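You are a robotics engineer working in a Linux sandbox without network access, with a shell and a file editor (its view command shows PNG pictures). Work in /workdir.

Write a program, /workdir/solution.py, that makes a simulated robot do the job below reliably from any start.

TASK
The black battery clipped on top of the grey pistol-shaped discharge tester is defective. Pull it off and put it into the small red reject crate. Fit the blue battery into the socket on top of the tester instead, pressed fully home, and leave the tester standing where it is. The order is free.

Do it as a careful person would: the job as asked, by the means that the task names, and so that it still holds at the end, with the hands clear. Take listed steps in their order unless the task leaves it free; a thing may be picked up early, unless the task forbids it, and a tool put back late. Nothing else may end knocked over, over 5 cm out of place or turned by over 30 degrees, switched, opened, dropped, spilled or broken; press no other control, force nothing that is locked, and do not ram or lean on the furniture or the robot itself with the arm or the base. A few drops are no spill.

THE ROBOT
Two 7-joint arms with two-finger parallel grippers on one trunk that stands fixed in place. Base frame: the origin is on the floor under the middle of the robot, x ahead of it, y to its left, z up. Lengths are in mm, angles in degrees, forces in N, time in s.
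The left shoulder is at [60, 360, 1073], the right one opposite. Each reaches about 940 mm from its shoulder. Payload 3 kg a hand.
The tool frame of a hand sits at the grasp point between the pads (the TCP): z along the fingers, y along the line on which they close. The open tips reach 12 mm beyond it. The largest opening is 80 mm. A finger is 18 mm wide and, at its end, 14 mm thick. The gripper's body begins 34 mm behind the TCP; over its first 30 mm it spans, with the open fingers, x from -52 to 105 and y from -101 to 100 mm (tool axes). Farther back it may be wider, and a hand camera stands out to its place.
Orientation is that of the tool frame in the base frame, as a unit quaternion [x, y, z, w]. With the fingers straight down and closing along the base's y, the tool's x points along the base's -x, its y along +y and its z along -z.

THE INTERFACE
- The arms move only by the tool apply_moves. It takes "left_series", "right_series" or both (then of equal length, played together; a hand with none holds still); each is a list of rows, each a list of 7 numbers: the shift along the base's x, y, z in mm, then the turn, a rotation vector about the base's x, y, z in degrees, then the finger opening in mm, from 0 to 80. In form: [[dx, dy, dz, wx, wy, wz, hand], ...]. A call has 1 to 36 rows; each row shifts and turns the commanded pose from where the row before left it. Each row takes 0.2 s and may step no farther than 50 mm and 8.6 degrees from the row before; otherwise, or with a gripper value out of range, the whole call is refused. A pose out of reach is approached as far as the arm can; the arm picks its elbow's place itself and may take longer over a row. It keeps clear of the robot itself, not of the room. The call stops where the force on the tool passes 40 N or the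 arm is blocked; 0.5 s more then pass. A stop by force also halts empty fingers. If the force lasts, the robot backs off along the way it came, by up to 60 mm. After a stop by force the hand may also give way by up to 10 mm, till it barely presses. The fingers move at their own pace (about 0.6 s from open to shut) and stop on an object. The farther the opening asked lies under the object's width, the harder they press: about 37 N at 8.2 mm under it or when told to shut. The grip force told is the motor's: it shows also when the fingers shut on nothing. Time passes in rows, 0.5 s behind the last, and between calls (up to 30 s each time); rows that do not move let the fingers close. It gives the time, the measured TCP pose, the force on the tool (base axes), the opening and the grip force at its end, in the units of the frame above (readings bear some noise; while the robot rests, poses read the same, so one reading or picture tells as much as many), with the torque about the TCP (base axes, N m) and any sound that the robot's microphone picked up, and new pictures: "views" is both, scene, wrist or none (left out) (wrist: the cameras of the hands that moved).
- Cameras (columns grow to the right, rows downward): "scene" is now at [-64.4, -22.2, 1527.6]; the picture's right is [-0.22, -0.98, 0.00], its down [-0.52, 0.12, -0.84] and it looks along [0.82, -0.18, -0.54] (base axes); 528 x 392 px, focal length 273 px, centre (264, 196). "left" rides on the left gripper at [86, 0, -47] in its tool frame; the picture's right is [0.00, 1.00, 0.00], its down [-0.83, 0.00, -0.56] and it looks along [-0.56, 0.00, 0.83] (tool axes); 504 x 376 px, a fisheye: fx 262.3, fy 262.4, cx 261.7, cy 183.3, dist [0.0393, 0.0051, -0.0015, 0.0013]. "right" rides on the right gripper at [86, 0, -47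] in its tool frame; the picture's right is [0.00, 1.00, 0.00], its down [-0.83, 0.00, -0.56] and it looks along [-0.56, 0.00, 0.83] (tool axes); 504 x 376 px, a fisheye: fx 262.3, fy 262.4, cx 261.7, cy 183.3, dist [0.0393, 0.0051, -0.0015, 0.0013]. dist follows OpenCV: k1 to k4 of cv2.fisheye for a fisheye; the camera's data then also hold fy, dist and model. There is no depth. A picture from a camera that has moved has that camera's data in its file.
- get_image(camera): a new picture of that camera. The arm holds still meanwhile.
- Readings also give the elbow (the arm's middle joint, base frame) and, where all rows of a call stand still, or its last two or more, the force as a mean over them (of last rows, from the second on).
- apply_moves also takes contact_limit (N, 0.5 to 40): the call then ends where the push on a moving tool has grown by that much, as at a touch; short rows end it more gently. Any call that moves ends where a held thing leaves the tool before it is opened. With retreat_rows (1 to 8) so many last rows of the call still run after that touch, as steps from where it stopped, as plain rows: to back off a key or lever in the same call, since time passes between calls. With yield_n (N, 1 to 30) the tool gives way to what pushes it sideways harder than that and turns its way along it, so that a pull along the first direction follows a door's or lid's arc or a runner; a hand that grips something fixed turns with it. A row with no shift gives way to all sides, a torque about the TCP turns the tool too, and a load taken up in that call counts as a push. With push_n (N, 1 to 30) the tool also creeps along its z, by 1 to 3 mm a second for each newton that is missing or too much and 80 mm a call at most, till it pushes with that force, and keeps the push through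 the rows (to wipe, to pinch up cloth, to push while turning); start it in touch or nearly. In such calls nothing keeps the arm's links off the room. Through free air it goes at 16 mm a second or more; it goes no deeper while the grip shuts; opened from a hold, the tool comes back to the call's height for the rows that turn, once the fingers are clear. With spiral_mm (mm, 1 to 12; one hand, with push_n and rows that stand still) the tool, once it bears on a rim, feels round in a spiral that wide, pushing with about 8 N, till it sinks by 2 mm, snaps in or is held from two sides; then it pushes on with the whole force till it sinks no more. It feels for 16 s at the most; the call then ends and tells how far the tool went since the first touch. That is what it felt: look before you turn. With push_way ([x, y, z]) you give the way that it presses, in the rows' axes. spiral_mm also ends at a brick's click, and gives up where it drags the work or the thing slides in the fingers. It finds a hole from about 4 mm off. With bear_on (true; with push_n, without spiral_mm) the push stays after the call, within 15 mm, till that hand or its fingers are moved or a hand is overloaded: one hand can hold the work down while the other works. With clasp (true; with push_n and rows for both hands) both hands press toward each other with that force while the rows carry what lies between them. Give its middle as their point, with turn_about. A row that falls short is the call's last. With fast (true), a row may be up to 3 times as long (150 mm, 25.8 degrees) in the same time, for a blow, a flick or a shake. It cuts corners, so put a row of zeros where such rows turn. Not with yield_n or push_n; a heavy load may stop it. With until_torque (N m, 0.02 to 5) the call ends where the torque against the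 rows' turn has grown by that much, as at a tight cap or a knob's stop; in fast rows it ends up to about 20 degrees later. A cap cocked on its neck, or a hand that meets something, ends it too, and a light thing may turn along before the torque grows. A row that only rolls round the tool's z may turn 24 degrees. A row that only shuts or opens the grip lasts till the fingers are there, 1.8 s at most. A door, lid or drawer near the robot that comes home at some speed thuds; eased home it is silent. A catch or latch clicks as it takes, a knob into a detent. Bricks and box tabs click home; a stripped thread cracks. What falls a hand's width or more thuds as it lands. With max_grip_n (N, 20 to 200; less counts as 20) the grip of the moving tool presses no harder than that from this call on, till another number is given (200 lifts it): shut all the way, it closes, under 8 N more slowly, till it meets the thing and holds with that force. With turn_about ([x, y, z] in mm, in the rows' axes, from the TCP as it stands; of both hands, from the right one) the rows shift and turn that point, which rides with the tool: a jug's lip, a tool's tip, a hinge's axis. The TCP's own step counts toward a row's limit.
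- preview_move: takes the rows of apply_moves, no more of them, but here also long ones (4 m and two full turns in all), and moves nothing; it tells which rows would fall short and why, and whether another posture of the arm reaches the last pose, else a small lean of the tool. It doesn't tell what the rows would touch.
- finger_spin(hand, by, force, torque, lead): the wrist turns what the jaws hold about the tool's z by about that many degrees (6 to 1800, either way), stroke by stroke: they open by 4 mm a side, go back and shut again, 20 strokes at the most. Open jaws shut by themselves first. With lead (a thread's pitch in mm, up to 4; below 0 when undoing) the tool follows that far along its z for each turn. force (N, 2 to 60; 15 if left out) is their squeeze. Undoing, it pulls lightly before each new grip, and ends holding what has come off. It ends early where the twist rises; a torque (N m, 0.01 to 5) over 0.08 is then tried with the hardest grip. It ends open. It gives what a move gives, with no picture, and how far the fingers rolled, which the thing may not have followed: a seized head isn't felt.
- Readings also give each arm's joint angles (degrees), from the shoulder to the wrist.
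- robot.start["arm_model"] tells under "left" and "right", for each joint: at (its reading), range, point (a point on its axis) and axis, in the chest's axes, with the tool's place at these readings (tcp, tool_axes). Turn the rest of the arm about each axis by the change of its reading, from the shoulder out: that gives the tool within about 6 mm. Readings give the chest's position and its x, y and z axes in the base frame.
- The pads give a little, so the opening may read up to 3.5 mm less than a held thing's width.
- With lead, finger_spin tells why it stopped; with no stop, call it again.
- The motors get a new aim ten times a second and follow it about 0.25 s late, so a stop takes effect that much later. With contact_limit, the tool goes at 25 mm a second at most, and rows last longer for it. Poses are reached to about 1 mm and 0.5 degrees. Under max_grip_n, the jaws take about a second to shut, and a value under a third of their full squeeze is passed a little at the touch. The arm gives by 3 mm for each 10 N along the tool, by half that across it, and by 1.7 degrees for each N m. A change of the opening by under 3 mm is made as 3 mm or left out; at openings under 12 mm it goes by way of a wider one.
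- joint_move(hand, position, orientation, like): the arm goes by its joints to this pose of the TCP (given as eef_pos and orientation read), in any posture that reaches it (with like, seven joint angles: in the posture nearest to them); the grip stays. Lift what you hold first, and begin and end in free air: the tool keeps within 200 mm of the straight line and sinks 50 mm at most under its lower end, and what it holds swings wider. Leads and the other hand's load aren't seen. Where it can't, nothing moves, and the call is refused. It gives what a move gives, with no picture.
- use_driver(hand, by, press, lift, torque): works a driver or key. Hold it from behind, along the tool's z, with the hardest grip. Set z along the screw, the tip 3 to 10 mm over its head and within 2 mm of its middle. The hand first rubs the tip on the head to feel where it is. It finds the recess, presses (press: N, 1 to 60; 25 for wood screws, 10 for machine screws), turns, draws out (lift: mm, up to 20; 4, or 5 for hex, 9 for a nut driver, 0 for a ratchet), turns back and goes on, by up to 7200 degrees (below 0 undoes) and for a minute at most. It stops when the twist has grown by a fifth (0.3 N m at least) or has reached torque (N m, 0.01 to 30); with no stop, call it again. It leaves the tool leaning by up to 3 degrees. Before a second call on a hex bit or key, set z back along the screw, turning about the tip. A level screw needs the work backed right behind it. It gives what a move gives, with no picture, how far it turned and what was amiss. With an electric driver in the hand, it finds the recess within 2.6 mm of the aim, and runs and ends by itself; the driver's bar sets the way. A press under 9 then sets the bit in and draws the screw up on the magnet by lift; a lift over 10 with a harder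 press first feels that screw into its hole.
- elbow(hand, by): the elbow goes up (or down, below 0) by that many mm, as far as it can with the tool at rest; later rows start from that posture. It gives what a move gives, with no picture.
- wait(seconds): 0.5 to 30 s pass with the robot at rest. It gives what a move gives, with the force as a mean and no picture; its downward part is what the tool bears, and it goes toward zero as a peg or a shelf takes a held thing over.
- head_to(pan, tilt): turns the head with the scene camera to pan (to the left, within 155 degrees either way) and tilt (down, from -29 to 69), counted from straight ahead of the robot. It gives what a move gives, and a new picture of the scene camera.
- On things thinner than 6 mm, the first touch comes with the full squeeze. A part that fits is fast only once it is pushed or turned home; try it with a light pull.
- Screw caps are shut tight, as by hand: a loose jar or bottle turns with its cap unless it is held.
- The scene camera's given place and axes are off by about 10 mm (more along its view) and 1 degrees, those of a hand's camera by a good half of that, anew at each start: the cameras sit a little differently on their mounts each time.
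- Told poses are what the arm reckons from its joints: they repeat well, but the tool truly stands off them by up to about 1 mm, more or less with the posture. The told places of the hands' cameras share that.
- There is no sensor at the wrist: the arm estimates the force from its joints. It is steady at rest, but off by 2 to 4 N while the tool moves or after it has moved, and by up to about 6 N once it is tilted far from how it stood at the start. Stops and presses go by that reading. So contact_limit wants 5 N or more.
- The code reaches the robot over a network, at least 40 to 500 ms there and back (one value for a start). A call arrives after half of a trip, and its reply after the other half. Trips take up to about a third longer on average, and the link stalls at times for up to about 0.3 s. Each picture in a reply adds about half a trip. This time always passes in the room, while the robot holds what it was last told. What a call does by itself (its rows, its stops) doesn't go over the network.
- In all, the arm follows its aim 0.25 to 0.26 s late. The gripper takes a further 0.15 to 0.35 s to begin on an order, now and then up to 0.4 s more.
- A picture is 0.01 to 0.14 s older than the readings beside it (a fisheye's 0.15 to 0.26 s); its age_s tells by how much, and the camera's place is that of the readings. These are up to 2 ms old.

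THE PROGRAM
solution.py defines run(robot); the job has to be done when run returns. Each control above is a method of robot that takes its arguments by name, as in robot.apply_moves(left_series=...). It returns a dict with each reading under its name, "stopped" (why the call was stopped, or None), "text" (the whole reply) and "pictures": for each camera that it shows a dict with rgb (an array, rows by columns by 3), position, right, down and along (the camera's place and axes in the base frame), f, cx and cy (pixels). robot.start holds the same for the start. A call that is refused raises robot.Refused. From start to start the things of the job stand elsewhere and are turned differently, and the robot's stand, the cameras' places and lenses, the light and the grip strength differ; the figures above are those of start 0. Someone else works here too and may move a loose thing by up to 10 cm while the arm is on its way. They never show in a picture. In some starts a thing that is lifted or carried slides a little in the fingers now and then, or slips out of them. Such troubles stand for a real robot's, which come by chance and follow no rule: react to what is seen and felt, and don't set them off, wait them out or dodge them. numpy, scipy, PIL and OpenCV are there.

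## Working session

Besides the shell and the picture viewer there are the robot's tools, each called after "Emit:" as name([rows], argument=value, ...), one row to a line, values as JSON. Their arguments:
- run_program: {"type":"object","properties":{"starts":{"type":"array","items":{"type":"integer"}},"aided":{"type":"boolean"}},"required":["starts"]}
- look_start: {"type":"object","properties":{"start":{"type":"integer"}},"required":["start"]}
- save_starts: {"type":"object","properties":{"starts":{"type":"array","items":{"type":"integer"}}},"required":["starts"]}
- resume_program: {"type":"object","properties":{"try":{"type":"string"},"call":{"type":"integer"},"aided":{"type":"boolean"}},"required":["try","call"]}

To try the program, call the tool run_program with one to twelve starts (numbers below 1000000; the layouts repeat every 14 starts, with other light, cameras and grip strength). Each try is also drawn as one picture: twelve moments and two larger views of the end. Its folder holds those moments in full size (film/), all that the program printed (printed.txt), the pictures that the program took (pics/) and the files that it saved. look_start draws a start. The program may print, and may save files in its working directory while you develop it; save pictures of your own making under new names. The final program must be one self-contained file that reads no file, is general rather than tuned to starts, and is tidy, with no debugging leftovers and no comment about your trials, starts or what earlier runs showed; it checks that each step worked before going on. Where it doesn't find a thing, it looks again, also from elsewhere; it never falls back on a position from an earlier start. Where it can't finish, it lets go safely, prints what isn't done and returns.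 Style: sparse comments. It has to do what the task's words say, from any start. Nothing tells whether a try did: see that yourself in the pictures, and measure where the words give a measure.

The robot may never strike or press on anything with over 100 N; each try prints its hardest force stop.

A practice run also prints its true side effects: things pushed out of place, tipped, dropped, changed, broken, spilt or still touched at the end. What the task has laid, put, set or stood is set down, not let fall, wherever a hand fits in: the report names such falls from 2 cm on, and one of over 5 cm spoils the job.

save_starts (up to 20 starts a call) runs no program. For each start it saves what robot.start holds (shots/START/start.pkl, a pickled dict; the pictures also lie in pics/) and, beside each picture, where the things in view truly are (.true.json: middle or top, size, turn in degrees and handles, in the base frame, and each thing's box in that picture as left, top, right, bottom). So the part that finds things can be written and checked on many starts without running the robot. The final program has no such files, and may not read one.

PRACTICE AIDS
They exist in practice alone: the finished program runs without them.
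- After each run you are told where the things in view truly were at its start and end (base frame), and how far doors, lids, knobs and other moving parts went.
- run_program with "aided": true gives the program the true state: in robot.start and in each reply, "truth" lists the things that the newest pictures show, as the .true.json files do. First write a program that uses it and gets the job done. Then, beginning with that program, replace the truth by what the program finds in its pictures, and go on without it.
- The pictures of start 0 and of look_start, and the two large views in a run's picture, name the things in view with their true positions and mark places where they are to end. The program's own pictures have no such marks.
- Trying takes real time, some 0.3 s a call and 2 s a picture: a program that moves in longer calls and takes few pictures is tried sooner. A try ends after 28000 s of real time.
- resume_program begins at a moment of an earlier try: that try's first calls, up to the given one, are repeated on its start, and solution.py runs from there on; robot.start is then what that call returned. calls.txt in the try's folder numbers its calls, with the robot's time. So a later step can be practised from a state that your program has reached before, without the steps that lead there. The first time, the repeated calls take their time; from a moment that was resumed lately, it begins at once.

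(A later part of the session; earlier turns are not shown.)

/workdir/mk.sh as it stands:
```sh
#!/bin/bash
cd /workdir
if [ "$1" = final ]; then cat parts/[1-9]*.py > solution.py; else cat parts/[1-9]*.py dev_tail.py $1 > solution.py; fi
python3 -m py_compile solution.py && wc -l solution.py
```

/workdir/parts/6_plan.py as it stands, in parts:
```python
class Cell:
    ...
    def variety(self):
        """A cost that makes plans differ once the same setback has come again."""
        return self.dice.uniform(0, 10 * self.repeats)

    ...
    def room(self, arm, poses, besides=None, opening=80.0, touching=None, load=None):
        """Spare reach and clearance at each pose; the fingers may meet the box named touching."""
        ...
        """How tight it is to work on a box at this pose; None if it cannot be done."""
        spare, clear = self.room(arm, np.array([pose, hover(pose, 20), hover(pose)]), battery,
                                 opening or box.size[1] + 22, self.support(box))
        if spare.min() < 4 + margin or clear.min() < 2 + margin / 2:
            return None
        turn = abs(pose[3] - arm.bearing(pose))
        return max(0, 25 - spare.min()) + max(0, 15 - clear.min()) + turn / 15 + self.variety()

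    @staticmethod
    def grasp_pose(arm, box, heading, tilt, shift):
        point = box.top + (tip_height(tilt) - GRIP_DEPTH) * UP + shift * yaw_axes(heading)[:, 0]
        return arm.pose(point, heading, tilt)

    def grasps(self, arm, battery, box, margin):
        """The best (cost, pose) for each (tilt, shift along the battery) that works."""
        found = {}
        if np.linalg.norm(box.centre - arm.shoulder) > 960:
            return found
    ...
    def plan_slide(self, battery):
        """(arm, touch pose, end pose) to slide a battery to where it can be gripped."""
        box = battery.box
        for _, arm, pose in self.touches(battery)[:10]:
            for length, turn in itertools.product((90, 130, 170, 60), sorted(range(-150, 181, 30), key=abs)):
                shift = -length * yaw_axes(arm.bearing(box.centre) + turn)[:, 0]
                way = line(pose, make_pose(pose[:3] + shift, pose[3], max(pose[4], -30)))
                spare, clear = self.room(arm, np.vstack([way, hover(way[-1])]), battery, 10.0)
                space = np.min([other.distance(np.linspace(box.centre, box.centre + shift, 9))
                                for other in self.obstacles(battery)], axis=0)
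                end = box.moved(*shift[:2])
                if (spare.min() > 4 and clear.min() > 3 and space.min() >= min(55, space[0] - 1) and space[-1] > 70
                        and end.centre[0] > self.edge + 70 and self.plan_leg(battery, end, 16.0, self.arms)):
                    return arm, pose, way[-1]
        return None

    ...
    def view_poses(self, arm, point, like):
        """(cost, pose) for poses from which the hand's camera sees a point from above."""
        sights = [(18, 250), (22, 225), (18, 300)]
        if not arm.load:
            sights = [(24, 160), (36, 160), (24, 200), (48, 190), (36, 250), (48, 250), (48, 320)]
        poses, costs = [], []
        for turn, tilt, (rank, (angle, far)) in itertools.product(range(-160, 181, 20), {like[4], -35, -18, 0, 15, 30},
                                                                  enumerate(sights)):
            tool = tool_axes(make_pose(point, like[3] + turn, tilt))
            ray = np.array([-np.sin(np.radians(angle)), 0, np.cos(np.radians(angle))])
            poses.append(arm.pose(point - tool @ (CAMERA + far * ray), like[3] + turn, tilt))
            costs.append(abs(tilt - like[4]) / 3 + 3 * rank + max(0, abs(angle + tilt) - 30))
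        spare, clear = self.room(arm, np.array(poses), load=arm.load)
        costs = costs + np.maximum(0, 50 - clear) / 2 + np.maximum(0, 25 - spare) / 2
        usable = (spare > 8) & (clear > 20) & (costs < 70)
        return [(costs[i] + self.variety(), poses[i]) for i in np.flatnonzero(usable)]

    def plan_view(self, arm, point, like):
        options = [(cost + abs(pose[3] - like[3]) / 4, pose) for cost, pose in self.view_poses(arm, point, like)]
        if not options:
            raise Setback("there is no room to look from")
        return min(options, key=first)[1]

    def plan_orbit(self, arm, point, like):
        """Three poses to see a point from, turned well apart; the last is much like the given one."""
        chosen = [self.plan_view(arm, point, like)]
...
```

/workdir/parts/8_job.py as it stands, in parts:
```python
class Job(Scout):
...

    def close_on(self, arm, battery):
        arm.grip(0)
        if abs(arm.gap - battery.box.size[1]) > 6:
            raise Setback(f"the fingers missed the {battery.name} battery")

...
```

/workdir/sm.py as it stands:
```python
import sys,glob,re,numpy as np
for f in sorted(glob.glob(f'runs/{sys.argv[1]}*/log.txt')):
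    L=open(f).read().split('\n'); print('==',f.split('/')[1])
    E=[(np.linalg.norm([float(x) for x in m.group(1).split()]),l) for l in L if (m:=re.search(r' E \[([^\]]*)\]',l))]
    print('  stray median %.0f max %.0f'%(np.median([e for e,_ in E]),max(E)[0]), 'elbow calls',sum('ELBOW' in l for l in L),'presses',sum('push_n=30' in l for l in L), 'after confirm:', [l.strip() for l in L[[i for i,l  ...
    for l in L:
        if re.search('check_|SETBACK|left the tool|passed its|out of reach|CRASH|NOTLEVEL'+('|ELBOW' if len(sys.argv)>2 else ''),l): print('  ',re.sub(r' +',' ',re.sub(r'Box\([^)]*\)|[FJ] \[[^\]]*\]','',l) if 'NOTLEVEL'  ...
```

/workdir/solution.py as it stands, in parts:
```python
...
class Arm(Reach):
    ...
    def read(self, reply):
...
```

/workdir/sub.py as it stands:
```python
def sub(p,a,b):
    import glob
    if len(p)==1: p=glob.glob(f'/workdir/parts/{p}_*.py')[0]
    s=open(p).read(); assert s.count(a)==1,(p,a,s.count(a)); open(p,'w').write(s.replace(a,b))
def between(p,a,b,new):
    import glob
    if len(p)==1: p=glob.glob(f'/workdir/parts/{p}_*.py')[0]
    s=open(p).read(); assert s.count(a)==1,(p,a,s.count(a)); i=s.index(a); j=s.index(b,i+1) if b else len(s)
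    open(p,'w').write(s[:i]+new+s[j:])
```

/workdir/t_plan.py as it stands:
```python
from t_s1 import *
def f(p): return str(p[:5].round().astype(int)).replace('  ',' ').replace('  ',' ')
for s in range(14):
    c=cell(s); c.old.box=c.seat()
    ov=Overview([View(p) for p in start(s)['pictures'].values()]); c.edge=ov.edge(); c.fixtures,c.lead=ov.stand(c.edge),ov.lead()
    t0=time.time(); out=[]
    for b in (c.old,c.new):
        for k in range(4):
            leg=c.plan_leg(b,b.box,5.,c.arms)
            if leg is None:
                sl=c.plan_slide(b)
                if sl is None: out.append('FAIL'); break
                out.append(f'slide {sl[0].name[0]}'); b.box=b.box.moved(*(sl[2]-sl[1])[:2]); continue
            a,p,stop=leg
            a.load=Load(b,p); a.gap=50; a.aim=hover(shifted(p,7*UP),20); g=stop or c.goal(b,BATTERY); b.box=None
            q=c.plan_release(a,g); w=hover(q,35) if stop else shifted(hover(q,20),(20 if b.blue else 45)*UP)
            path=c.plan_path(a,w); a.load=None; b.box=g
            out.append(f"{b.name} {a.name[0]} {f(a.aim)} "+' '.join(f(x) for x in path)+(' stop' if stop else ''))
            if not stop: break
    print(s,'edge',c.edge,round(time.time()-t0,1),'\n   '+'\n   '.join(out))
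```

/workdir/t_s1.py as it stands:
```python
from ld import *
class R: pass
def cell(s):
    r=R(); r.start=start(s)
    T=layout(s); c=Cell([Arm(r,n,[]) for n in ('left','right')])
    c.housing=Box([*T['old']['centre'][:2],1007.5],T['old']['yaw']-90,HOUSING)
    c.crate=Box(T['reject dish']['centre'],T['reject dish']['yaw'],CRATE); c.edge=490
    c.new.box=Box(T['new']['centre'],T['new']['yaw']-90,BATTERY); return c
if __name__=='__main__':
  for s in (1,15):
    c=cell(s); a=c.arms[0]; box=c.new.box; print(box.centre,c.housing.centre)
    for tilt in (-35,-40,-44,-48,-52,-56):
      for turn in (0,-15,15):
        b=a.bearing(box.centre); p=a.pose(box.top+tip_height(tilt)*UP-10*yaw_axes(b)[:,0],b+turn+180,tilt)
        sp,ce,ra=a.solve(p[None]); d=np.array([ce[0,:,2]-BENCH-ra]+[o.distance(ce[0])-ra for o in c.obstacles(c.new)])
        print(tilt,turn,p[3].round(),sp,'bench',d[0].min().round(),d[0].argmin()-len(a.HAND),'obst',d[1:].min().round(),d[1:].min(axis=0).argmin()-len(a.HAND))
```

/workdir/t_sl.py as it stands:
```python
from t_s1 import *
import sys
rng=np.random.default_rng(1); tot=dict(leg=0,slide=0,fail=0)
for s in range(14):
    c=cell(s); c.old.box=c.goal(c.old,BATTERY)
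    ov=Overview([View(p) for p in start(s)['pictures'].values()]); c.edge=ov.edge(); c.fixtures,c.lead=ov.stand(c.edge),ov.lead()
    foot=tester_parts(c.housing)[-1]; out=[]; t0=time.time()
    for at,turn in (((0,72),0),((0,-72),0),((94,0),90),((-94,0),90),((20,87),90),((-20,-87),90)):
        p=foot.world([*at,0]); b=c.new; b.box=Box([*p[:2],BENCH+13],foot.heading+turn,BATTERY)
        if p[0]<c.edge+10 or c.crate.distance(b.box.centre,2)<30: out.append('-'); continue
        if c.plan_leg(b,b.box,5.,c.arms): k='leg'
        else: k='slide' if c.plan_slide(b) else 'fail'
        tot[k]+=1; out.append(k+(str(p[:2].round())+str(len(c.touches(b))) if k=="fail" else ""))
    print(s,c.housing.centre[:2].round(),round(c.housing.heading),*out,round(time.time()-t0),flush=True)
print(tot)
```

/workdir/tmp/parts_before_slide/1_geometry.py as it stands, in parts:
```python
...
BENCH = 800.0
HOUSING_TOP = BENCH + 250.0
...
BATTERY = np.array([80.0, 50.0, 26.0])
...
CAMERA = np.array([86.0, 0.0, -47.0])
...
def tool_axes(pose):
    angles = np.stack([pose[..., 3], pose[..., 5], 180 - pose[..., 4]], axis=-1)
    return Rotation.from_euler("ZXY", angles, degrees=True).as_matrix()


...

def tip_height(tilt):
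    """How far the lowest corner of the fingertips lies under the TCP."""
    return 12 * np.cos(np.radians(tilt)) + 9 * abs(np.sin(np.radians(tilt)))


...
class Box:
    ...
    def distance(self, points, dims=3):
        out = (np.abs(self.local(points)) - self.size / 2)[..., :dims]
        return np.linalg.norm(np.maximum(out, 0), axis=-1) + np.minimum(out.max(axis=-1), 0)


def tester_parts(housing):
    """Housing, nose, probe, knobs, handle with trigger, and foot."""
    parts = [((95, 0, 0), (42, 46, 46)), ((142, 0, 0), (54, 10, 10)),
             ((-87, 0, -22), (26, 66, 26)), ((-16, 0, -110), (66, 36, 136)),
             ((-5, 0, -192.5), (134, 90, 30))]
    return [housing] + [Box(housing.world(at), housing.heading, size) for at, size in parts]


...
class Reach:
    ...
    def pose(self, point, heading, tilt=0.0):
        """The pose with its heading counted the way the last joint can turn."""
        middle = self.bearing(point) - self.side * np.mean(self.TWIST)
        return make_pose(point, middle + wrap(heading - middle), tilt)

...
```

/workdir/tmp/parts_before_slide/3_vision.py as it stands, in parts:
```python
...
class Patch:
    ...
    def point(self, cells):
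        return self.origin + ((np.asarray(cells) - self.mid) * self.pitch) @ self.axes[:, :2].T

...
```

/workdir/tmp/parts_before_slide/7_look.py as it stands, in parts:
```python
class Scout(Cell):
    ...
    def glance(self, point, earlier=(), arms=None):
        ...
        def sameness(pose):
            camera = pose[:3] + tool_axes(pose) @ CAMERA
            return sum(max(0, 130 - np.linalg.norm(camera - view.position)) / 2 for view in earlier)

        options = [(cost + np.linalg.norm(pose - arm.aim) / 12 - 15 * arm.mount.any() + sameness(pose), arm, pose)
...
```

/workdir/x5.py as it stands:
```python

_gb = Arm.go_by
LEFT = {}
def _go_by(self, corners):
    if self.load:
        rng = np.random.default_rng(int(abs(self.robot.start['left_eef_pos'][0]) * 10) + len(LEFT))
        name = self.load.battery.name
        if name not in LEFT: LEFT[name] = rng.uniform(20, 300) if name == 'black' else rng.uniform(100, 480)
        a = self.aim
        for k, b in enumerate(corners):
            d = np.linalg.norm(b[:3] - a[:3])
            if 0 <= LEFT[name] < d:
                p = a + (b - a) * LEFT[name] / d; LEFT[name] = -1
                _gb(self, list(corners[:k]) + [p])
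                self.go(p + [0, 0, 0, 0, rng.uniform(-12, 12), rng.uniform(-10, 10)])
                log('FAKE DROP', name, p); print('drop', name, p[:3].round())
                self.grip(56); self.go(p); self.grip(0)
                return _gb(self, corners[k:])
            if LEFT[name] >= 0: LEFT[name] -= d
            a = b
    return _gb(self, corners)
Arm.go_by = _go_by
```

```bash
cd /workdir && python3 - <<'EOF'
from sub import *
sub('6','end.centre[0] > self.edge + 70 and','end.centre[0] > self.edge + 50 and')
sub('6','''        spare, clear = self.room(arm, np.array(poses), load=arm.load)
        costs = costs + np.maximum(0, 50 - clear) / 2 + np.maximum(0, 25 - spare) / 2
        usable = (spare > 8) & (clear > 20) & (costs < 70)
        return [(costs[i] + self.variety(), poses[i]) for i in np.flatnonzero(usable)]
''','''        spare, clear = self.room(arm, np.array(poses), load=arm.load)
        costs = costs + np.maximum(0, 50 - clear) / 2 + np.maximum(0, 25 - spare) / 2
        usable = (spare > 8) & (clear > 20) & (costs < 70)
        return [(costs[i] + 40 * self.hidden(point, poses[i]) + self.variety(), poses[i])
                for i in np.flatnonzero(usable)]

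    def hidden(self, point, pose):
        """Whether the tester stands between the hand's camera and the bench under a point."""
        if not self.housing or point[2] > HOUSING_TOP:
            return False
        sight = np.linspace([*point[:2], BENCH + BATTERY[2]], camera_place(pose), 16)
        return any(part.distance(sight).min() < 5 for part in tester_parts(self.housing))
''')
sub('1','''def tip_height(tilt):''','''def camera_place(pose):
    return pose[:3] + tool_axes(pose) @ CAMERA


def tip_height(tilt):''')
sub('7','''            camera = pose[:3] + tool_axes(pose) @ CAMERA
            return sum(max(0, 130 - np.linalg.norm(camera - view.position)) / 2 for view in earlier)
''','''            return sum(max(0, 130 - np.linalg.norm(camera_place(pose) - view.position)) / 2 for view in earlier)
''')
EOF
./mk.sh && python3 t_sl.py | tail -1; python3 t_plan.py | cut -c1-150; awk 'length>120' parts/*.py | wc -l; python3 -m pyflakes --version; python3 -m pycodestyle --version
```

```text
1597 solution.py
{'leg': 15, 'slide': 40, 'fail': 29}
0 edge 472.5 2.5 
   black l [ 633 -188 1108 -4 20] [ 633 -68 1108 -4 20] [633 42 900 -4 20] [849 257 900 11 20]
   slide l
   blue l [779 103 858 -64 20] [ 682 13 1067 -37 20] [ 633 -188 1121 -4 20]
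1 edge 522.5 3.2 
   black r [ 679 -223 1107 -14 0] [ 679 -103 1107 -14 0] [694 57 906 20 0] [587 162 899 41 0]
   slide l
   blue l [ 728 -47 858 -128 20] [ 729 -117 1124 -14 26] [ 669 -221 1124 -14 26]
2 edge 477.5 1.9 
   black r [ 888 -239 1108 -26 25] [ 741 -154 1108 -26 25] [ 689 -124 900 -26 25] [584 239 900 -38 25]
   blue r [820 -78 857 136 -30] [ 835 -78 1096 146 -30] [ 887 -239 1120 154 -30]
3 edge 477.5 1.7 
   black r [ 829 -233 1108 72 25] [ 681 -148 1108 72 25] [ 629 -118 900 72 25] [614 289 900 56 25]
   blue r [721 136 858 77 25] [620 -37 863 74 24] [ 727 -165 1111 73 4] [ 832 -222 1121 72 25]
4 edge 477.5 1.7 
   black l [ 632 -271 1107 -40 30] [ 692 -167 1107 -40 30] [610 -46 919 -47 20] [624 263 899 -56 30]
   blue r [681 -16 858 -25 10] [ 753 -41 1061 -25 10] [ 637 -275 1121 -40 10]
5 edge 487.5 1.9 
   black l [ 682 -206 1107 -67 30] [ 767 -59 1107 -67 30] [797 -7 899 -67 30] [534 351 899 -16 30]
   blue l [834 232 858 -7 25] [ 743 -103 1121 -67 25] [ 683 -207 1121 -67 25]
6 edge 522.5 3.0 
   black r [ 825 -170 1108 -19 20] [ 740 -23 1108 -19 20] [764 8 865 -45 20] stop
   black l [770 2 858 -45 10] [789 48 872 -46 10] [697 203 900 -52 10]
   blue r [645 64 858 125 -20] [ 766 -34 1093 147 -20] [ 825 -170 1121 161 -20]
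7 edge 477.5 1.8 
   black l [ 737 37 1108 -14 10] [ 743 154 1111 -14 10] [744 262 937 -14 1] [828 352 900 -14 10]
   blue l [ 579 -119 858 -85 10] [ 600 -128 955 -85 10] [ 703 -80 1098 -37 10] [ 737 37 1121 -14 10]
8 edge 472.5 3.1 
   black r [ 836 -139 1108 5 20] [ 751 9 1108 5 20] [676 35 865 0 20] stop
   black l [688 35 857 0 0] [706 222 857 30 0] [591 421 899 30 0]
   blue r [544 145 858 13 20] [721 61 858 5 20] [ 765 71 1085 11 20] [ 836 -139 1121 5 20]
9 edge 482.5 1.7 
   black l [ 664 -147 1108 -38 20] [ 749 0 1108 -38 20] [664 83 900 -38 20] [619 374 900 -4 20]
   blue l [835 42 858 -68 25] [ 751 37 1067 -38 25] [ 653 -138 1121 -38 25]
10 edge 472.5 2.1 
   black l [ 826 -45 1106 -53 35] [ 722 -105 1106 -53 35] [596 -45 901 -53 35] [585 401 901 -45 32]
   blue l [ 701 204 858 -110 25] [ 787 98 1096 -85 29] [ 825 -44 1123 -53 34]
11 edge 472.5 1.7 
   black r [ 870 -75 1107 38 30] [ 766 -15 1107 38 30] [695 52 926 26 30] [641 199 899 19 30]
   blue r [596 -65 858 4 25] [ 766 -15 1122 38 28] [ 870 -75 1122 38 28]
12 edge 482.5 2.0 
   black r [ 808 -151 1108 70 25] [ 661 -66 1108 70 25] [609 -36 900 70 25] [610 288 900 76 25]
   blue r [ 609 -183 858 -29 20] [ 638 -79 1079 -22 13] [ 813 -138 1121 70 20]
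13 edge 467.5 1.8 
   black l [ 687 -142 1108 -51 20] [ 747 -38 1108 -51 20] [634 133 915 -61 12] [675 450 900 -72 20]
   blue r [506 222 857 31 0] [650 161 919 -6 0] [ 691 -27 1120 -51 0] [ 691 -147 1120 -51 0]
0
python3.13: No module named pyflakes
python3.13: No module named pycodestyle
```

```bash
cd /workdir && cat > lint.py <<'EOF'
import ast,re,sys,collections
src=open('solution.py').read(); t=ast.parse(src); L=src.split('\n')
uses=collections.Counter(re.findall(r'[A-Za-z_]\w*',src))
for n in ast.walk(t):
    if isinstance(n,(ast.FunctionDef,ast.ClassDef)) and uses[n.name]<2 and n.name!='run': print('unused def',n.name)
    if isinstance(n,ast.FunctionDef):
        st={x.id for x in ast.walk(n) if isinstance(x,ast.Name) and isinstance(x.ctx,ast.Store)}|{a.arg for a in n.args.args}
        ld={x.id for x in ast.walk(n) if isinstance(x,ast.Name) and isinstance(x.ctx,ast.Load)}
        for v in st-ld-{'_'}: print('unused local',n.name,v)
sa={x.attr for x in ast.walk(t) if isinstance(x,ast.Attribute) and isinstance(x.ctx,ast.Store)}
la={x.attr for x in ast.walk(t) if isinstance(x,ast.Attribute) and isinstance(x.ctx,ast.Load)}
print('attrs never read',sa-la)
for n in t.body:
    if isinstance(n,ast.Assign):
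        for x in ast.walk(n.targets[0]):
            if isinstance(x,ast.Name) and uses[x.id]<2: print('unused const',x.id)
prev=None
for n in t.body:
    if prev is not None and (isinstance(n,(ast.FunctionDef,ast.ClassDef)) or isinstance(prev,(ast.FunctionDef,ast.ClassDef))):
        if n.lineno-prev.end_lineno!=3: print('blank lines before',n.lineno,L[n.lineno-1])
    prev=n
print('long',[i+1 for i,l in enumerate(L) if len(l)>120],'trailing',[i+1 for i,l in enumerate(L) if l!=l.rstrip()])
EOF
./mk.sh final && python3 lint.py; ./mk.sh
```

```text
1498 solution.py
unused local close_on self
attrs never read set()
blank lines before 182 SHADES = " .:-=+*#%@"
blank lines before 554 class Arm(Reach):
blank lines before 689 class Cell:
long [] trailing []
1597 solution.py
```

```bash
cd /workdir && python3 - <<'EOF'
import glob
from sub import *
for p in sorted(glob.glob('parts/*.py')):
    s=open(p).read().strip('\n')+'\n'
    k=p[6]
    if k in '245678': s='\n\n'+s
    open(p,'w').write(s)
sub('8','''    def close_on(self, arm, battery):''','''    @staticmethod
    def close_on(arm, battery):''')
EOF
./mk.sh final && python3 lint.py; ./mk.sh
```

```text
1501 solution.py
attrs never read set()
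long [] trailing []
1600 solution.py
```

Emit:
run_program(starts=[308,309,310,311,312,313,314,315,316,317,318,319])

```text
start 308: the program ran to its end; ended at 160 s after 105 calls; force stops 0; side effects: none; picture: runs/027_start308/film.png
truly, at the start (base frame, mm): contact discharge gun middle [686.0, -192.0, 925.0], turned 86.0 degrees; battery pack middle [640.0, -188.0, 1063.0], turned 86.0 degrees; reject dish middle [856.0, 258.0, 815.0], turned 11.0 degrees; battery pack middle [867.0, 66.0, 813.0], turned 26.0 degrees; discharge gun power switch middle [550.0, -202.0, 981.0], turned to -0.0 degrees (shut 0.0, open 48.0); discharge gun voltage dial middle [555.0, -167.0, 986.0], turned to 0.0 degrees (shut 0.0, open 180.0)
truly, at the end (base frame, mm): contact discharge gun middle [686.0, -192.0, 925.0], turned 86.0 degrees; battery pack middle [857.0, 258.0, 817.0], turned 99.0 degrees; reject dish middle [856.0, 258.0, 815.0], turned 10.0 degrees; battery pack middle [640.0, -188.0, 1063.0], turned 86.0 degrees; discharge gun power switch middle [550.0, -203.0, 981.0], turned to -0.0 degrees (shut 0.0, open 48.0); discharge gun voltage dial middle [554.0, -168.0, 986.0], turned to 0.0 degrees (shut 0.0, open 180.0)
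truly, parts that move: discharge gun power switch turns from 0 (shut) to 48 (open) degrees: -0 at the start, -0 to -0 on the way, -0 at the end; discharge gun voltage dial turns from 0 (shut) to 180 (open) degrees: 0 at the start, 0 to 0 on the way, 0 at the end; contact discharge gun trigger slides from 0 (shut) to 6 (open) mm: -0 at the start, -0 to -0 on the way, -0 at the end
END True True

start 309: the program ran to its end; ended at 231 s after 128 calls; force stops 0; side effects: none; picture: runs/027_start309/film.png
truly, at the start (base frame, mm): contact discharge gun middle [634.0, -212.0, 925.0], turned -104.0 degrees; battery pack middle [679.0, -223.0, 1063.0], turned -104.0 degrees; reject dish middle [587.0, 162.0, 815.0], turned 41.0 degrees; battery pack middle [834.0, -121.0, 813.0], turned 142.0 degrees; discharge gun voltage dial middle [760.0, -257.0, 986.0], turned to 0.0 degrees (shut 0.0, open 180.0)
truly, at the end (base frame, mm): contact discharge gun middle [633.0, -212.0, 925.0], turned -103.0 degrees; battery pack middle [588.0, 163.0, 817.0], turned -49.0 degrees; reject dish middle [587.0, 162.0, 815.0], turned 41.0 degrees; battery pack middle [679.0, -223.0, 1063.0], turned -104.0 degrees
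truly, parts that move: discharge gun voltage dial turns from 0 (shut) to 180 (open) degrees: 0 at the start, 0 to 0 on the way, 0 at the end; contact discharge gun trigger slides from 0 (shut) to 6 (open) mm: -0 at the start, -0 to -0 on the way, -0 at the end; discharge gun power switch turns from 0 (shut) to 48 (open) degrees: -0 at the start, -0 to -0 on the way, -0 at the end
END True True

start 310: the program ran to its end; ended at 279 s after 184 calls; force stops 0; side effects: none; picture: runs/027_start310/film.png
truly, at the start (base frame, mm): contact discharge gun middle [938.0, -263.0, 925.0], turned 64.0 degrees; battery pack middle [896.0, -243.0, 1063.0], turned 64.0 degrees; reject dish middle [591.0, 234.0, 815.0], turned 142.0 degrees; battery pack middle [827.0, -85.0, 813.0], turned 46.0 degrees; discharge gun power switch middle [807.0, -223.0, 981.0], turned to -0.0 degrees (shut 0.0, open 48.0)
truly, at the end (base frame, mm): contact discharge gun middle [937.0, -265.0, 925.0], turned 64.0 degrees; battery pack middle [584.0, 240.0, 817.0], turned 52.0 degrees; reject dish middle [591.0, 234.0, 815.0], turned 142.0 degrees; battery pack middle [895.0, -245.0, 1063.0], turned 65.0 degrees
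truly, parts that move: discharge gun power switch turns from 0 (shut) to 48 (open) degrees: -0 at the start, -0 to -0 on the way, -0 at the end; discharge gun voltage dial turns from 0 (shut) to 180 (open) degrees: 0 at the start, 0 to 0 on the way, 0 at the end; contact discharge gun trigger slides from 0 (shut) to 6 (open) mm: -0 at the start, -0 to -0 on the way, -0 at the end
Setback: the blue battery slipped out of the fingers.
Setback: the blue battery slipped out of the fingers.
END True True

start 311: the program ran to its end; ended at 179 s after 106 calls; force stops 0; side effects: none; picture: runs/027_start311/film.png
truly, at the start (base frame, mm): contact discharge gun middle [849.0, -170.0, 925.0], turned 162.0 degrees; battery pack middle [835.0, -214.0, 1063.0], turned 162.0 degrees; reject dish middle [625.0, 306.0, 815.0], turned 56.0 degrees; battery pack middle [723.0, 144.0, 813.0], turned -13.0 degrees; discharge gun voltage dial middle [795.0, -293.0, 986.0], turned to 0.0 degrees (shut 0.0, open 180.0)
truly, at the end (base frame, mm): contact discharge gun middle [849.0, -170.0, 925.0], turned 161.0 degrees; battery pack middle [629.0, 312.0, 817.0], turned 146.0 degrees; reject dish middle [627.0, 309.0, 815.0], turned 56.0 degrees; battery pack middle [834.0, -214.0, 1063.0], turned -19.0 degrees
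truly, parts that move: discharge gun voltage dial turns from 0 (shut) to 180 (open) degrees: 0 at the start, 0 to 0 on the way, 0 at the end; discharge gun power switch turns from 0 (shut) to 48 (open) degrees: -0 at the start, -0 to -0 on the way, -0 at the end; contact discharge gun trigger slides from 0 (shut) to 6 (open) mm: -0 at the start, -0 to -0 on the way, -0 at the end
END True True

start 312: the program ran to its end; ended at 197 s after 112 calls; force stops 0; side effects: none; picture: runs/027_start312/film.png
truly, at the start (base frame, mm): contact discharge gun middle [676.0, -307.0, 925.0], turned 50.0 degrees; battery pack middle [640.0, -277.0, 1063.0], turned 50.0 degrees; reject dish middle [630.0, 255.0, 815.0], turned 124.0 degrees; battery pack middle [684.0, -17.0, 813.0], turned -115.0 degrees; discharge gun power switch middle [558.0, -236.0, 981.0], turned to -0.0 degrees (shut 0.0, open 48.0); discharge gun voltage dial middle [582.0, -211.0, 986.0], turned to 0.0 degrees (shut 0.0, open 180.0)
truly, at the end (base frame, mm): contact discharge gun middle [675.0, -305.0, 925.0], turned 50.0 degrees; battery pack middle [631.0, 252.0, 817.0], turned 34.0 degrees; reject dish middle [629.0, 255.0, 815.0], turned 125.0 degrees; battery pack middle [640.0, -275.0, 1063.0], turned -130.0 degrees; discharge gun power switch middle [558.0, -234.0, 981.0], turned to -0.0 degrees (shut 0.0, open 48.0); discharge gun voltage dial middle [582.0, -209.0, 986.0], turned to 0.0 degrees (shut 0.0, open 180.0)
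truly, parts that move: discharge gun power switch turns from 0 (shut) to 48 (open) degrees: -0 at the start, -0 to -0 on the way, -0 at the end; discharge gun voltage dial turns from 0 (shut) to 180 (open) degrees: 0 at the start, 0 to 0 on the way, 0 at the end; contact discharge gun trigger slides from 0 (shut) to 6 (open) mm: -0 at the start, -0 to -0 on the way, -0 at the end
END True True

start 313: the program ran to its end; ended at 156 s after 98 calls; force stops 0; side effects: none; picture: runs/027_start313/film.png
truly, at the start (base frame, mm): contact discharge gun middle [668.0, -172.0, 925.0], turned -157.0 degrees; battery pack middle [686.0, -215.0, 1063.0], turned -157.0 degrees; reject dish middle [544.0, 348.0, 815.0], turned 164.0 degrees; battery pack middle [842.0, 231.0, 813.0], turned 83.0 degrees
truly, at the end (base frame, mm): contact discharge gun middle [667.0, -173.0, 925.0], turned -156.0 degrees; battery pack middle [543.0, 349.0, 817.0], turned -105.0 degrees; reject dish middle [548.0, 346.0, 815.0], turned 166.0 degrees; battery pack middle [686.0, -216.0, 1063.0], turned 24.0 degrees
truly, parts that move: discharge gun voltage dial turns from 0 (shut) to 180 (open) degrees: 0 at the start, 0 to 0 on the way, 0 at the end; discharge gun power switch turns from 0 (shut) to 48 (open) degrees: -0 at the start, -0 to -0 on the way, -0 at the end
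END True True

start 314: the program ran to its end; ended at 281 s after 156 calls; force stops 0; side effects: none; picture: runs/027_start314/film.png
truly, at the start (base frame, mm): contact discharge gun middle [787.0, -157.0, 925.0], turned -109.0 degrees; battery pack middle [831.0, -172.0, 1063.0], turned -109.0 degrees; reject dish middle [699.0, 200.0, 815.0], turned -52.0 degrees; battery pack middle [649.0, 58.0, 813.0], turned -145.0 degrees
truly, at the end (base frame, mm): contact discharge gun middle [787.0, -155.0, 925.0], turned -109.0 degrees; battery pack middle [695.0, 204.0, 817.0], turned -142.0 degrees; reject dish middle [699.0, 200.0, 815.0], turned -52.0 degrees; battery pack middle [831.0, -170.0, 1063.0], turned -109.0 degrees
truly, parts that move: contact discharge gun trigger slides from 0 (shut) to 6 (open) mm: -0 at the start, -0 to -0 on the way, -0 at the end; discharge gun voltage dial turns from 0 (shut) to 180 (open) degrees: 0 at the start, 0 to 0 on the way, 0 at the end; discharge gun power switch turns from 0 (shut) to 48 (open) degrees: -0 at the start, -0 to -0 on the way, -0 at the end
Setback: the black battery is not where it should be.
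END True True

start 315: the program ran to its end; ended at 176 s after 109 calls; force stops 0; side effects: none; picture: runs/027_start315/film.png
truly, at the start (base frame, mm): contact discharge gun middle [695.0, 47.0, 925.0], turned -104.0 degrees; battery pack middle [740.0, 36.0, 1063.0], turned -104.0 degrees; reject dish middle [831.0, 351.0, 815.0], turned 166.0 degrees; battery pack middle [579.0, -122.0, 813.0], turned -175.0 degrees
truly, at the end (base frame, mm): contact discharge gun middle [696.0, 48.0, 925.0], turned -104.0 degrees; battery pack middle [835.0, 350.0, 817.0], turned -105.0 degrees; reject dish middle [831.0, 351.0, 815.0], turned 166.0 degrees; battery pack middle [741.0, 37.0, 1063.0], turned -104.0 degrees
truly, parts that move: discharge gun voltage dial turns from 0 (shut) to 180 (open) degrees: 0 at the start, 0 to 0 on the way, 0 at the end; discharge gun power switch turns from 0 (shut) to 48 (open) degrees: -0 at the start, -0 to -0 on the way, -0 at the end; contact discharge gun trigger slides from 0 (shut) to 6 (open) mm: -0 at the start, -0 to -0 on the way, -0 at the end
Setback: the blue battery has been moved.
END True True

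start 316: the program ran to its end; ended at 347 s after 211 calls; force stops 0; side effects: none; picture: runs/027_start316/film.png
truly, at the start (base frame, mm): contact discharge gun middle [797.0, -142.0, 925.0], turned -85.0 degrees; battery pack middle [843.0, -138.0, 1063.0], turned -85.0 degrees; reject dish middle [591.0, 421.0, 815.0], turned 30.0 degrees; battery pack middle [551.0, 147.0, 813.0], turned 103.0 degrees
truly, at the end (base frame, mm): contact discharge gun middle [798.0, -141.0, 925.0], turned -85.0 degrees; battery pack middle [593.0, 422.0, 817.0], turned -60.0 degrees; reject dish middle [591.0, 421.0, 815.0], turned 30.0 degrees; battery pack middle [844.0, -138.0, 1063.0], turned 94.0 degrees
truly, parts that move: contact discharge gun trigger slides from 0 (shut) to 6 (open) mm: -0 at the start, -0 to -0 on the way, -0 at the end; discharge gun voltage dial turns from 0 (shut) to 180 (open) degrees: 0 at the start, 0 to 0 on the way, 0 at the end; discharge gun power switch turns from 0 (shut) to 48 (open) degrees: -0 at the start, -0 to -0 on the way, -0 at the end
Setback: the fingers met something beside the black battery.
Setback: the black battery slipped out of the fingers.
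Setback: the black battery slipped out of the fingers.
Setback: the blue battery slipped out of the fingers.
END True True

start 317: the program ran to its end; ended at 165 s after 103 calls; force stops 0; side effects: none; picture: runs/027_start317/film.png
truly, at the start (base frame, mm): contact discharge gun middle [706.0, -179.0, 925.0], turned 52.0 degrees; battery pack middle [669.0, -151.0, 1063.0], turned 52.0 degrees; reject dish middle [626.0, 374.0, 815.0], turned -4.0 degrees; battery pack middle [843.0, 23.0, 813.0], turned -158.0 degrees; discharge gun power switch middle [586.0, -114.0, 981.0], turned to -0.0 degrees (shut 0.0, open 48.0); discharge gun voltage dial middle [609.0, -87.0, 986.0], turned to 0.0 degrees (shut 0.0, open 180.0)
truly, at the end (base frame, mm): contact discharge gun middle [705.0, -178.0, 925.0], turned 53.0 degrees; battery pack middle [627.0, 374.0, 817.0], turned 85.0 degrees; reject dish middle [626.0, 374.0, 815.0], turned -4.0 degrees; battery pack middle [668.0, -150.0, 1063.0], turned -128.0 degrees
truly, parts that move: discharge gun power switch turns from 0 (shut) to 48 (open) degrees: -0 at the start, -0 to -0 on the way, -0 at the end; discharge gun voltage dial turns from 0 (shut) to 180 (open) degrees: 0 at the start, 0 to 0 on the way, 0 at the end; contact discharge gun trigger slides from 0 (shut) to 6 (open) mm: -0 at the start, -0 to -0 on the way, -0 at the end
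END True True

start 318: the program ran to its end; ended at 177 s after 116 calls; force stops 0; side effects: none; picture: runs/027_start318/film.png
truly, at the start (base frame, mm): contact discharge gun middle [868.0, -101.0, 925.0], turned 37.0 degrees; battery pack middle [840.0, -64.0, 1063.0], turned 37.0 degrees; reject dish middle [601.0, 385.0, 815.0], turned 135.0 degrees; battery pack middle [694.0, 185.0, 813.0], turned 160.0 degrees
truly, at the end (base frame, mm): contact discharge gun middle [869.0, -101.0, 925.0], turned 38.0 degrees; battery pack middle [603.0, 383.0, 817.0], turned 45.0 degrees; reject dish middle [601.0, 385.0, 815.0], turned 135.0 degrees; battery pack middle [841.0, -64.0, 1063.0], turned -143.0 degrees
truly, parts that move: discharge gun power switch turns from 0 (shut) to 48 (open) degrees: -0 at the start, -0 to -0 on the way, -0 at the end; discharge gun voltage dial turns from 0 (shut) to 180 (open) degrees: 0 at the start, 0 to 0 on the way, 0 at the end
END True True

start 319: the program ran to its end; ended at 164 s after 103 calls; force stops 0; side effects: none; picture: runs/027_start319/film.png
truly, at the start (base frame, mm): contact discharge gun middle [924.0, -33.0, 925.0], turned 128.0 degrees; battery pack middle [887.0, -61.0, 1063.0], turned 128.0 degrees; reject dish middle [662.0, 206.0, 815.0], turned -161.0 degrees; battery pack middle [616.0, -64.0, 813.0], turned -86.0 degrees
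truly, at the end (base frame, mm): contact discharge gun middle [921.0, -31.0, 925.0], turned 127.0 degrees; battery pack middle [663.0, 206.0, 817.0], turned 110.0 degrees; reject dish middle [662.0, 205.0, 815.0], turned -161.0 degrees; battery pack middle [884.0, -59.0, 1063.0], turned -52.0 degrees
truly, parts that move: discharge gun voltage dial turns from 0 (shut) to 180 (open) degrees: 0 at the start, 0 to 0 on the way, 0 at the end; discharge gun power switch turns from 0 (shut) to 48 (open) degrees: -0 at the start, -0 to -0 on the way, -0 at the end; contact discharge gun trigger slides from 0 (shut) to 6 (open) mm: -0 at the start, -0 to -0 on the way, -0 at the end
END True True
```

```bash
cd /workdir; python3 sm.py 027 | cut -c1-140
```

```text
== 027_start308
  stray median 47 max 181 elbow calls 2 presses 1 after confirm: []
    check_crate True 0.0s
    check_tester True 0.0s
== 027_start309
  stray median 31 max 128 elbow calls 1 presses 1 after confirm: []
    check_crate True 0.0s
    check_tester True 0.0s
== 027_start310
  stray median 39 max 98 elbow calls 1 presses 1 after confirm: []
    check_crate True 0.0s
    #119 t182.6 r n11 [818.8 -84.6 923.9] g 6.1 E [-23 45 14] stopped in row 3 (right hand): the held thing left the tool; 
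   SETBACK the blue battery slipped out of the fingers ['fit']
    #137 t203.7 r n10 [774.9 -68. 973.8] g 0.0 E [-33 58 16] stopped in row 6 (right hand): the held thing left the tool; t
   SETBACK the blue battery slipped out of the fingers ['fit']
    check_tester True 0.0s
== 027_start311
  stray median 7 max 61 elbow calls 0 presses 1 after confirm: []
    check_crate True 0.0s
    check_tester True 0.0s
== 027_start312
  stray median 38 max 198 elbow calls 2 presses 1 after confirm: []
    check_crate True 0.0s
    check_tester True 0.0s
== 027_start313
  stray median 45 max 116 elbow calls 0 presses 1 after confirm: []
    check_crate True 0.0s
    check_tester True 0.0s
== 027_start314
  stray median 10 max 126 elbow calls 1 presses 1 after confirm: []
   SETBACK the black battery is not where it should be ['fetch', 'pick']
    check_crate True 0.0s
    check_tester True 0.0s
== 027_start315
  stray median 11 max 71 elbow calls 0 presses 1 after confirm: []
    check_crate True 0.0s
   SETBACK the blue battery has been moved ['fetch', 'pick']
    check_tester True 0.0s
== 027_start316
  stray median 26 max 168 elbow calls 3 presses 1 after confirm: []
   SETBACK the fingers met something beside the black battery ['fetch', 'pick']
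    #93 t162.3 l n2 [635. 3.1 862.3] g 18.9 E [27 44 6] stopped in row 2 (left hand): the held thing left the tool; the com
   SETBACK the black battery slipped out of the fingers ['reject']
    #112 t189.9 l n10 [682.8 128.8 856.8] g 23.3 E [23 61 9] stopped in row 6 (left hand): the held thing left the tool; th
   SETBACK the black battery slipped out of the fingers ['reject']
    check_crate True 0.0s
    #169 t285.2 r n8 [623.2 104.4 857.9] g 8.1 E [-6 7 0] stopped in row 4 (right hand): the held thing left the tool; the 
   SETBACK the blue battery slipped out of the fingers ['fit']
    check_tester True 0.0s
== 027_start317
  stray median 52 max 74 elbow calls 0 presses 1 after confirm: []
    check_crate True 0.0s
    check_tester True 0.0s
== 027_start318
  stray median 12 max 110 elbow calls 3 presses 2 after confirm: []
    check_crate True 0.0s
    check_tester True 0.0s
== 027_start319
  stray median 27 max 101 elbow calls 1 presses 1 after confirm: []
    check_crate True 0.0s
    check_tester True 0.0s
```

```bash
cd /workdir && grep -B14 -A8 -m1 SETBACK runs/027_start314/log.txt | sed -E 's/ +/ /g; s/J \[[^]]*\] E \[[^]]*\]//' | cut -c1-150; echo; grep -B14 -A22 -m1 SETBACK runs/027_start316/log.txt | sed -E 's/ +/ /g; s/J \[[^]]*\] E \[[^]]*\]//' | cut -c1-170
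```

```text
 park right
 plan_path ([772. 6. 960. -46. 10. 0.]) 0.0s
 #77 t150.2 l n1 [772. 6.4 960.2] F [ 0.8 1.2 -0.5] g 79.9  
 #78 t151.2 l n1 [772.1 6.5 960.4] F [ 0.8 1.2 -0.4] g 79.9  
 #79 image left
 free [-0.1 0.1 0.2] 0.4
 see_battery black Box([784.5 0.4 813. ] 135.0) 0.3s
 pick left black [784. 0. 823. -45. 10. 0.] None
 park right
 plan_path ([778. 7. 886. -45. 10. 0.]) 0.0s
 #80 t153.3 l n3 [777.9 8.3 886.1] F [0.6 0.7 0.6] g 79.9  
 #81 t154.3 l n1 [777.8 8.4 885.5] F [ 0.9 0.7 -0.2] g 79.9  
 #82 image left
 see_battery black Box([784.5 0.4 813. ] 135.0) 2.3s
SETBACK the black battery is not where it should be ['fetch', 'pick']
recover
find_battery black
 glance [784. 0. 860.] ()
 park right
 plan_path ([772. 53. 913. -28. 2. 0.] [780. 51. 948. 95. -18. 0.]) 0.4s
 #83 t158.9 l n3 [771.8 53.3 912.3] F [ 0.5 0.6 -1.6] g 79.9  
 #84 t163.4 l n18 [779.7 51.5 948.3] F [1. 0.8 0. ] g 79.9  
 #85 t164.3 l n1 [779.8 51.6 948.1] F [1.1 0.9 0. ] g 79.9  

 #71 image left
 free [-0.1 -0. 0.2] 0.5
 see_battery black Box([659.1 0.2 813. ] 179.4) 0.3s
 pick left black [659. 0. 822. -1. 0. 0.] None
 park right
 plan_path ([659. 0. 885. -1. 0. 0.]) 0.0s
 #72 t131.2 l n2 [657.4 -1.3 885.7] F [-0.1 -0.3 1.4] g 80.1  
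 #73 t132.2 l n1 [659.4 0.7 884.5] F [-1.1 -0.9 0.5] g 80.1  
 #74 t133.1 l n1 [659.3 0.7 884.5] F [-1.2 -0.9 0.5] g 80.1  
 #75 image left
 free [-0.4 0. 0.5] 0.3
 see_battery black Box([659.5 -0. 813. ] 179.5) 0.3s
 #76 t135.0 l n1 [659.3 0.7 884.5] F [-1.1 -0.9 0.6] g 68.0  
 #77 t138.2 l n13 [659.5 0.8 838.5] F [ 0.9 -2.3 1.7] g 68.2  contact_limit=10 stopped in row 12 (left hand): the force on the tool changed by as muc
SETBACK the fingers met something beside the black battery ['fetch', 'pick']
recover
 #78 t139.3 l n1 [659.4 0.7 838.6] F [ 0.9 -2.9 0.9] g 76.1  
 #79 t142.3 l n11 [659.1 1.1 890.7] F [ 0.9 -1.7 -2.3] g 76.1  contact_limit=10 
 #80 t143.8 l n1 [659.1 1.1 890.7] F [ 0.9 -1.7 -2.2] g 80.1  
fetch black
 examine left black [660. -0. 822. -0. 0. 0.]
 park right
 plan_path ([680. -0. 925. -0. 0. 0.]) 0.0s
 #81 t145.2 l n2 [679.6 -0.4 924.8] F [-0.9 -1.5 -0.9] g 80.1  
 #82 t146.1 l n1 [679.4 -0.5 924.5] F [-0.7 -1.3 -0.5] g 80.1  
 #83 image left
 free [-0. -0.1 0.2] 0.9
 see_battery black Box([620.8 46.8 813. ] 179.5) 0.3s
 pick left black [621. 47. 822. -1. 0. 0.] None
 park right
 plan_path ([621. 47. 885. -1. 0. 0.]) 0.0s
 #84 t148.2 l n3 [620.3 46.6 884.6] F [ 1.7 -1.3 0.9] g 80.1  
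 #85 t149.1 l n1 [620.1 46.6 884.4] F [ 1.1 -0.7 0.7] g 80.1  
 #86 image left
 free [-0.1 0. 0.1] 0.1
 see_battery black Box([620.7 46.2 813. ] 179.5) 0.3s
 #87 t151.1 l n1 [620.2 46.6 884.5] F [ 1.1 -0.6 0.6] g 68.0  
```

View /workdir/runs/027_start316/film.png

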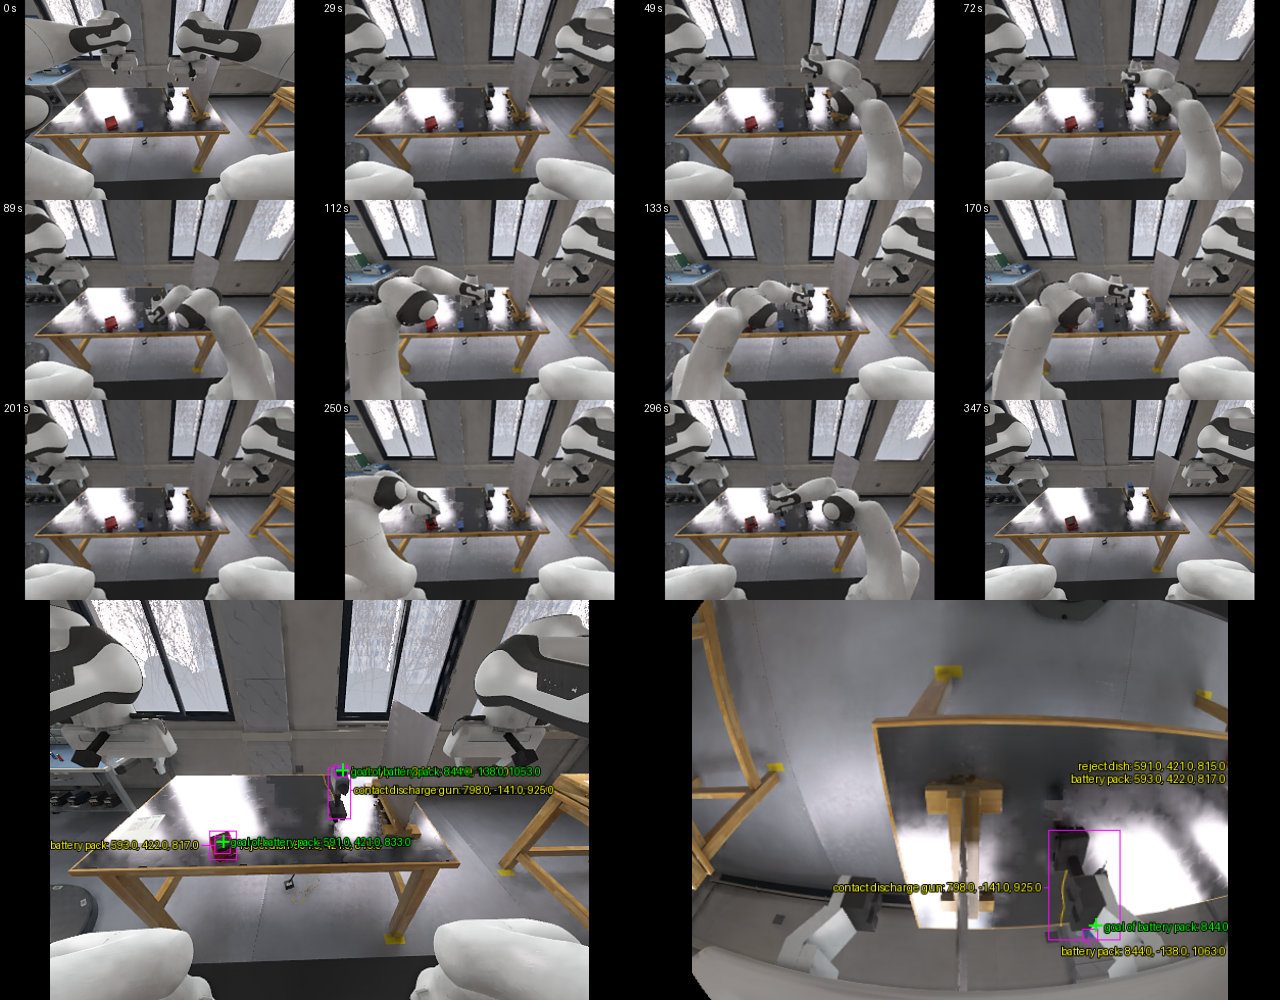

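```bash
cd /workdir && cp -r parts tmp/parts_run027 && ./mk.sh x5.py
```

```text
1622 solution.py
```

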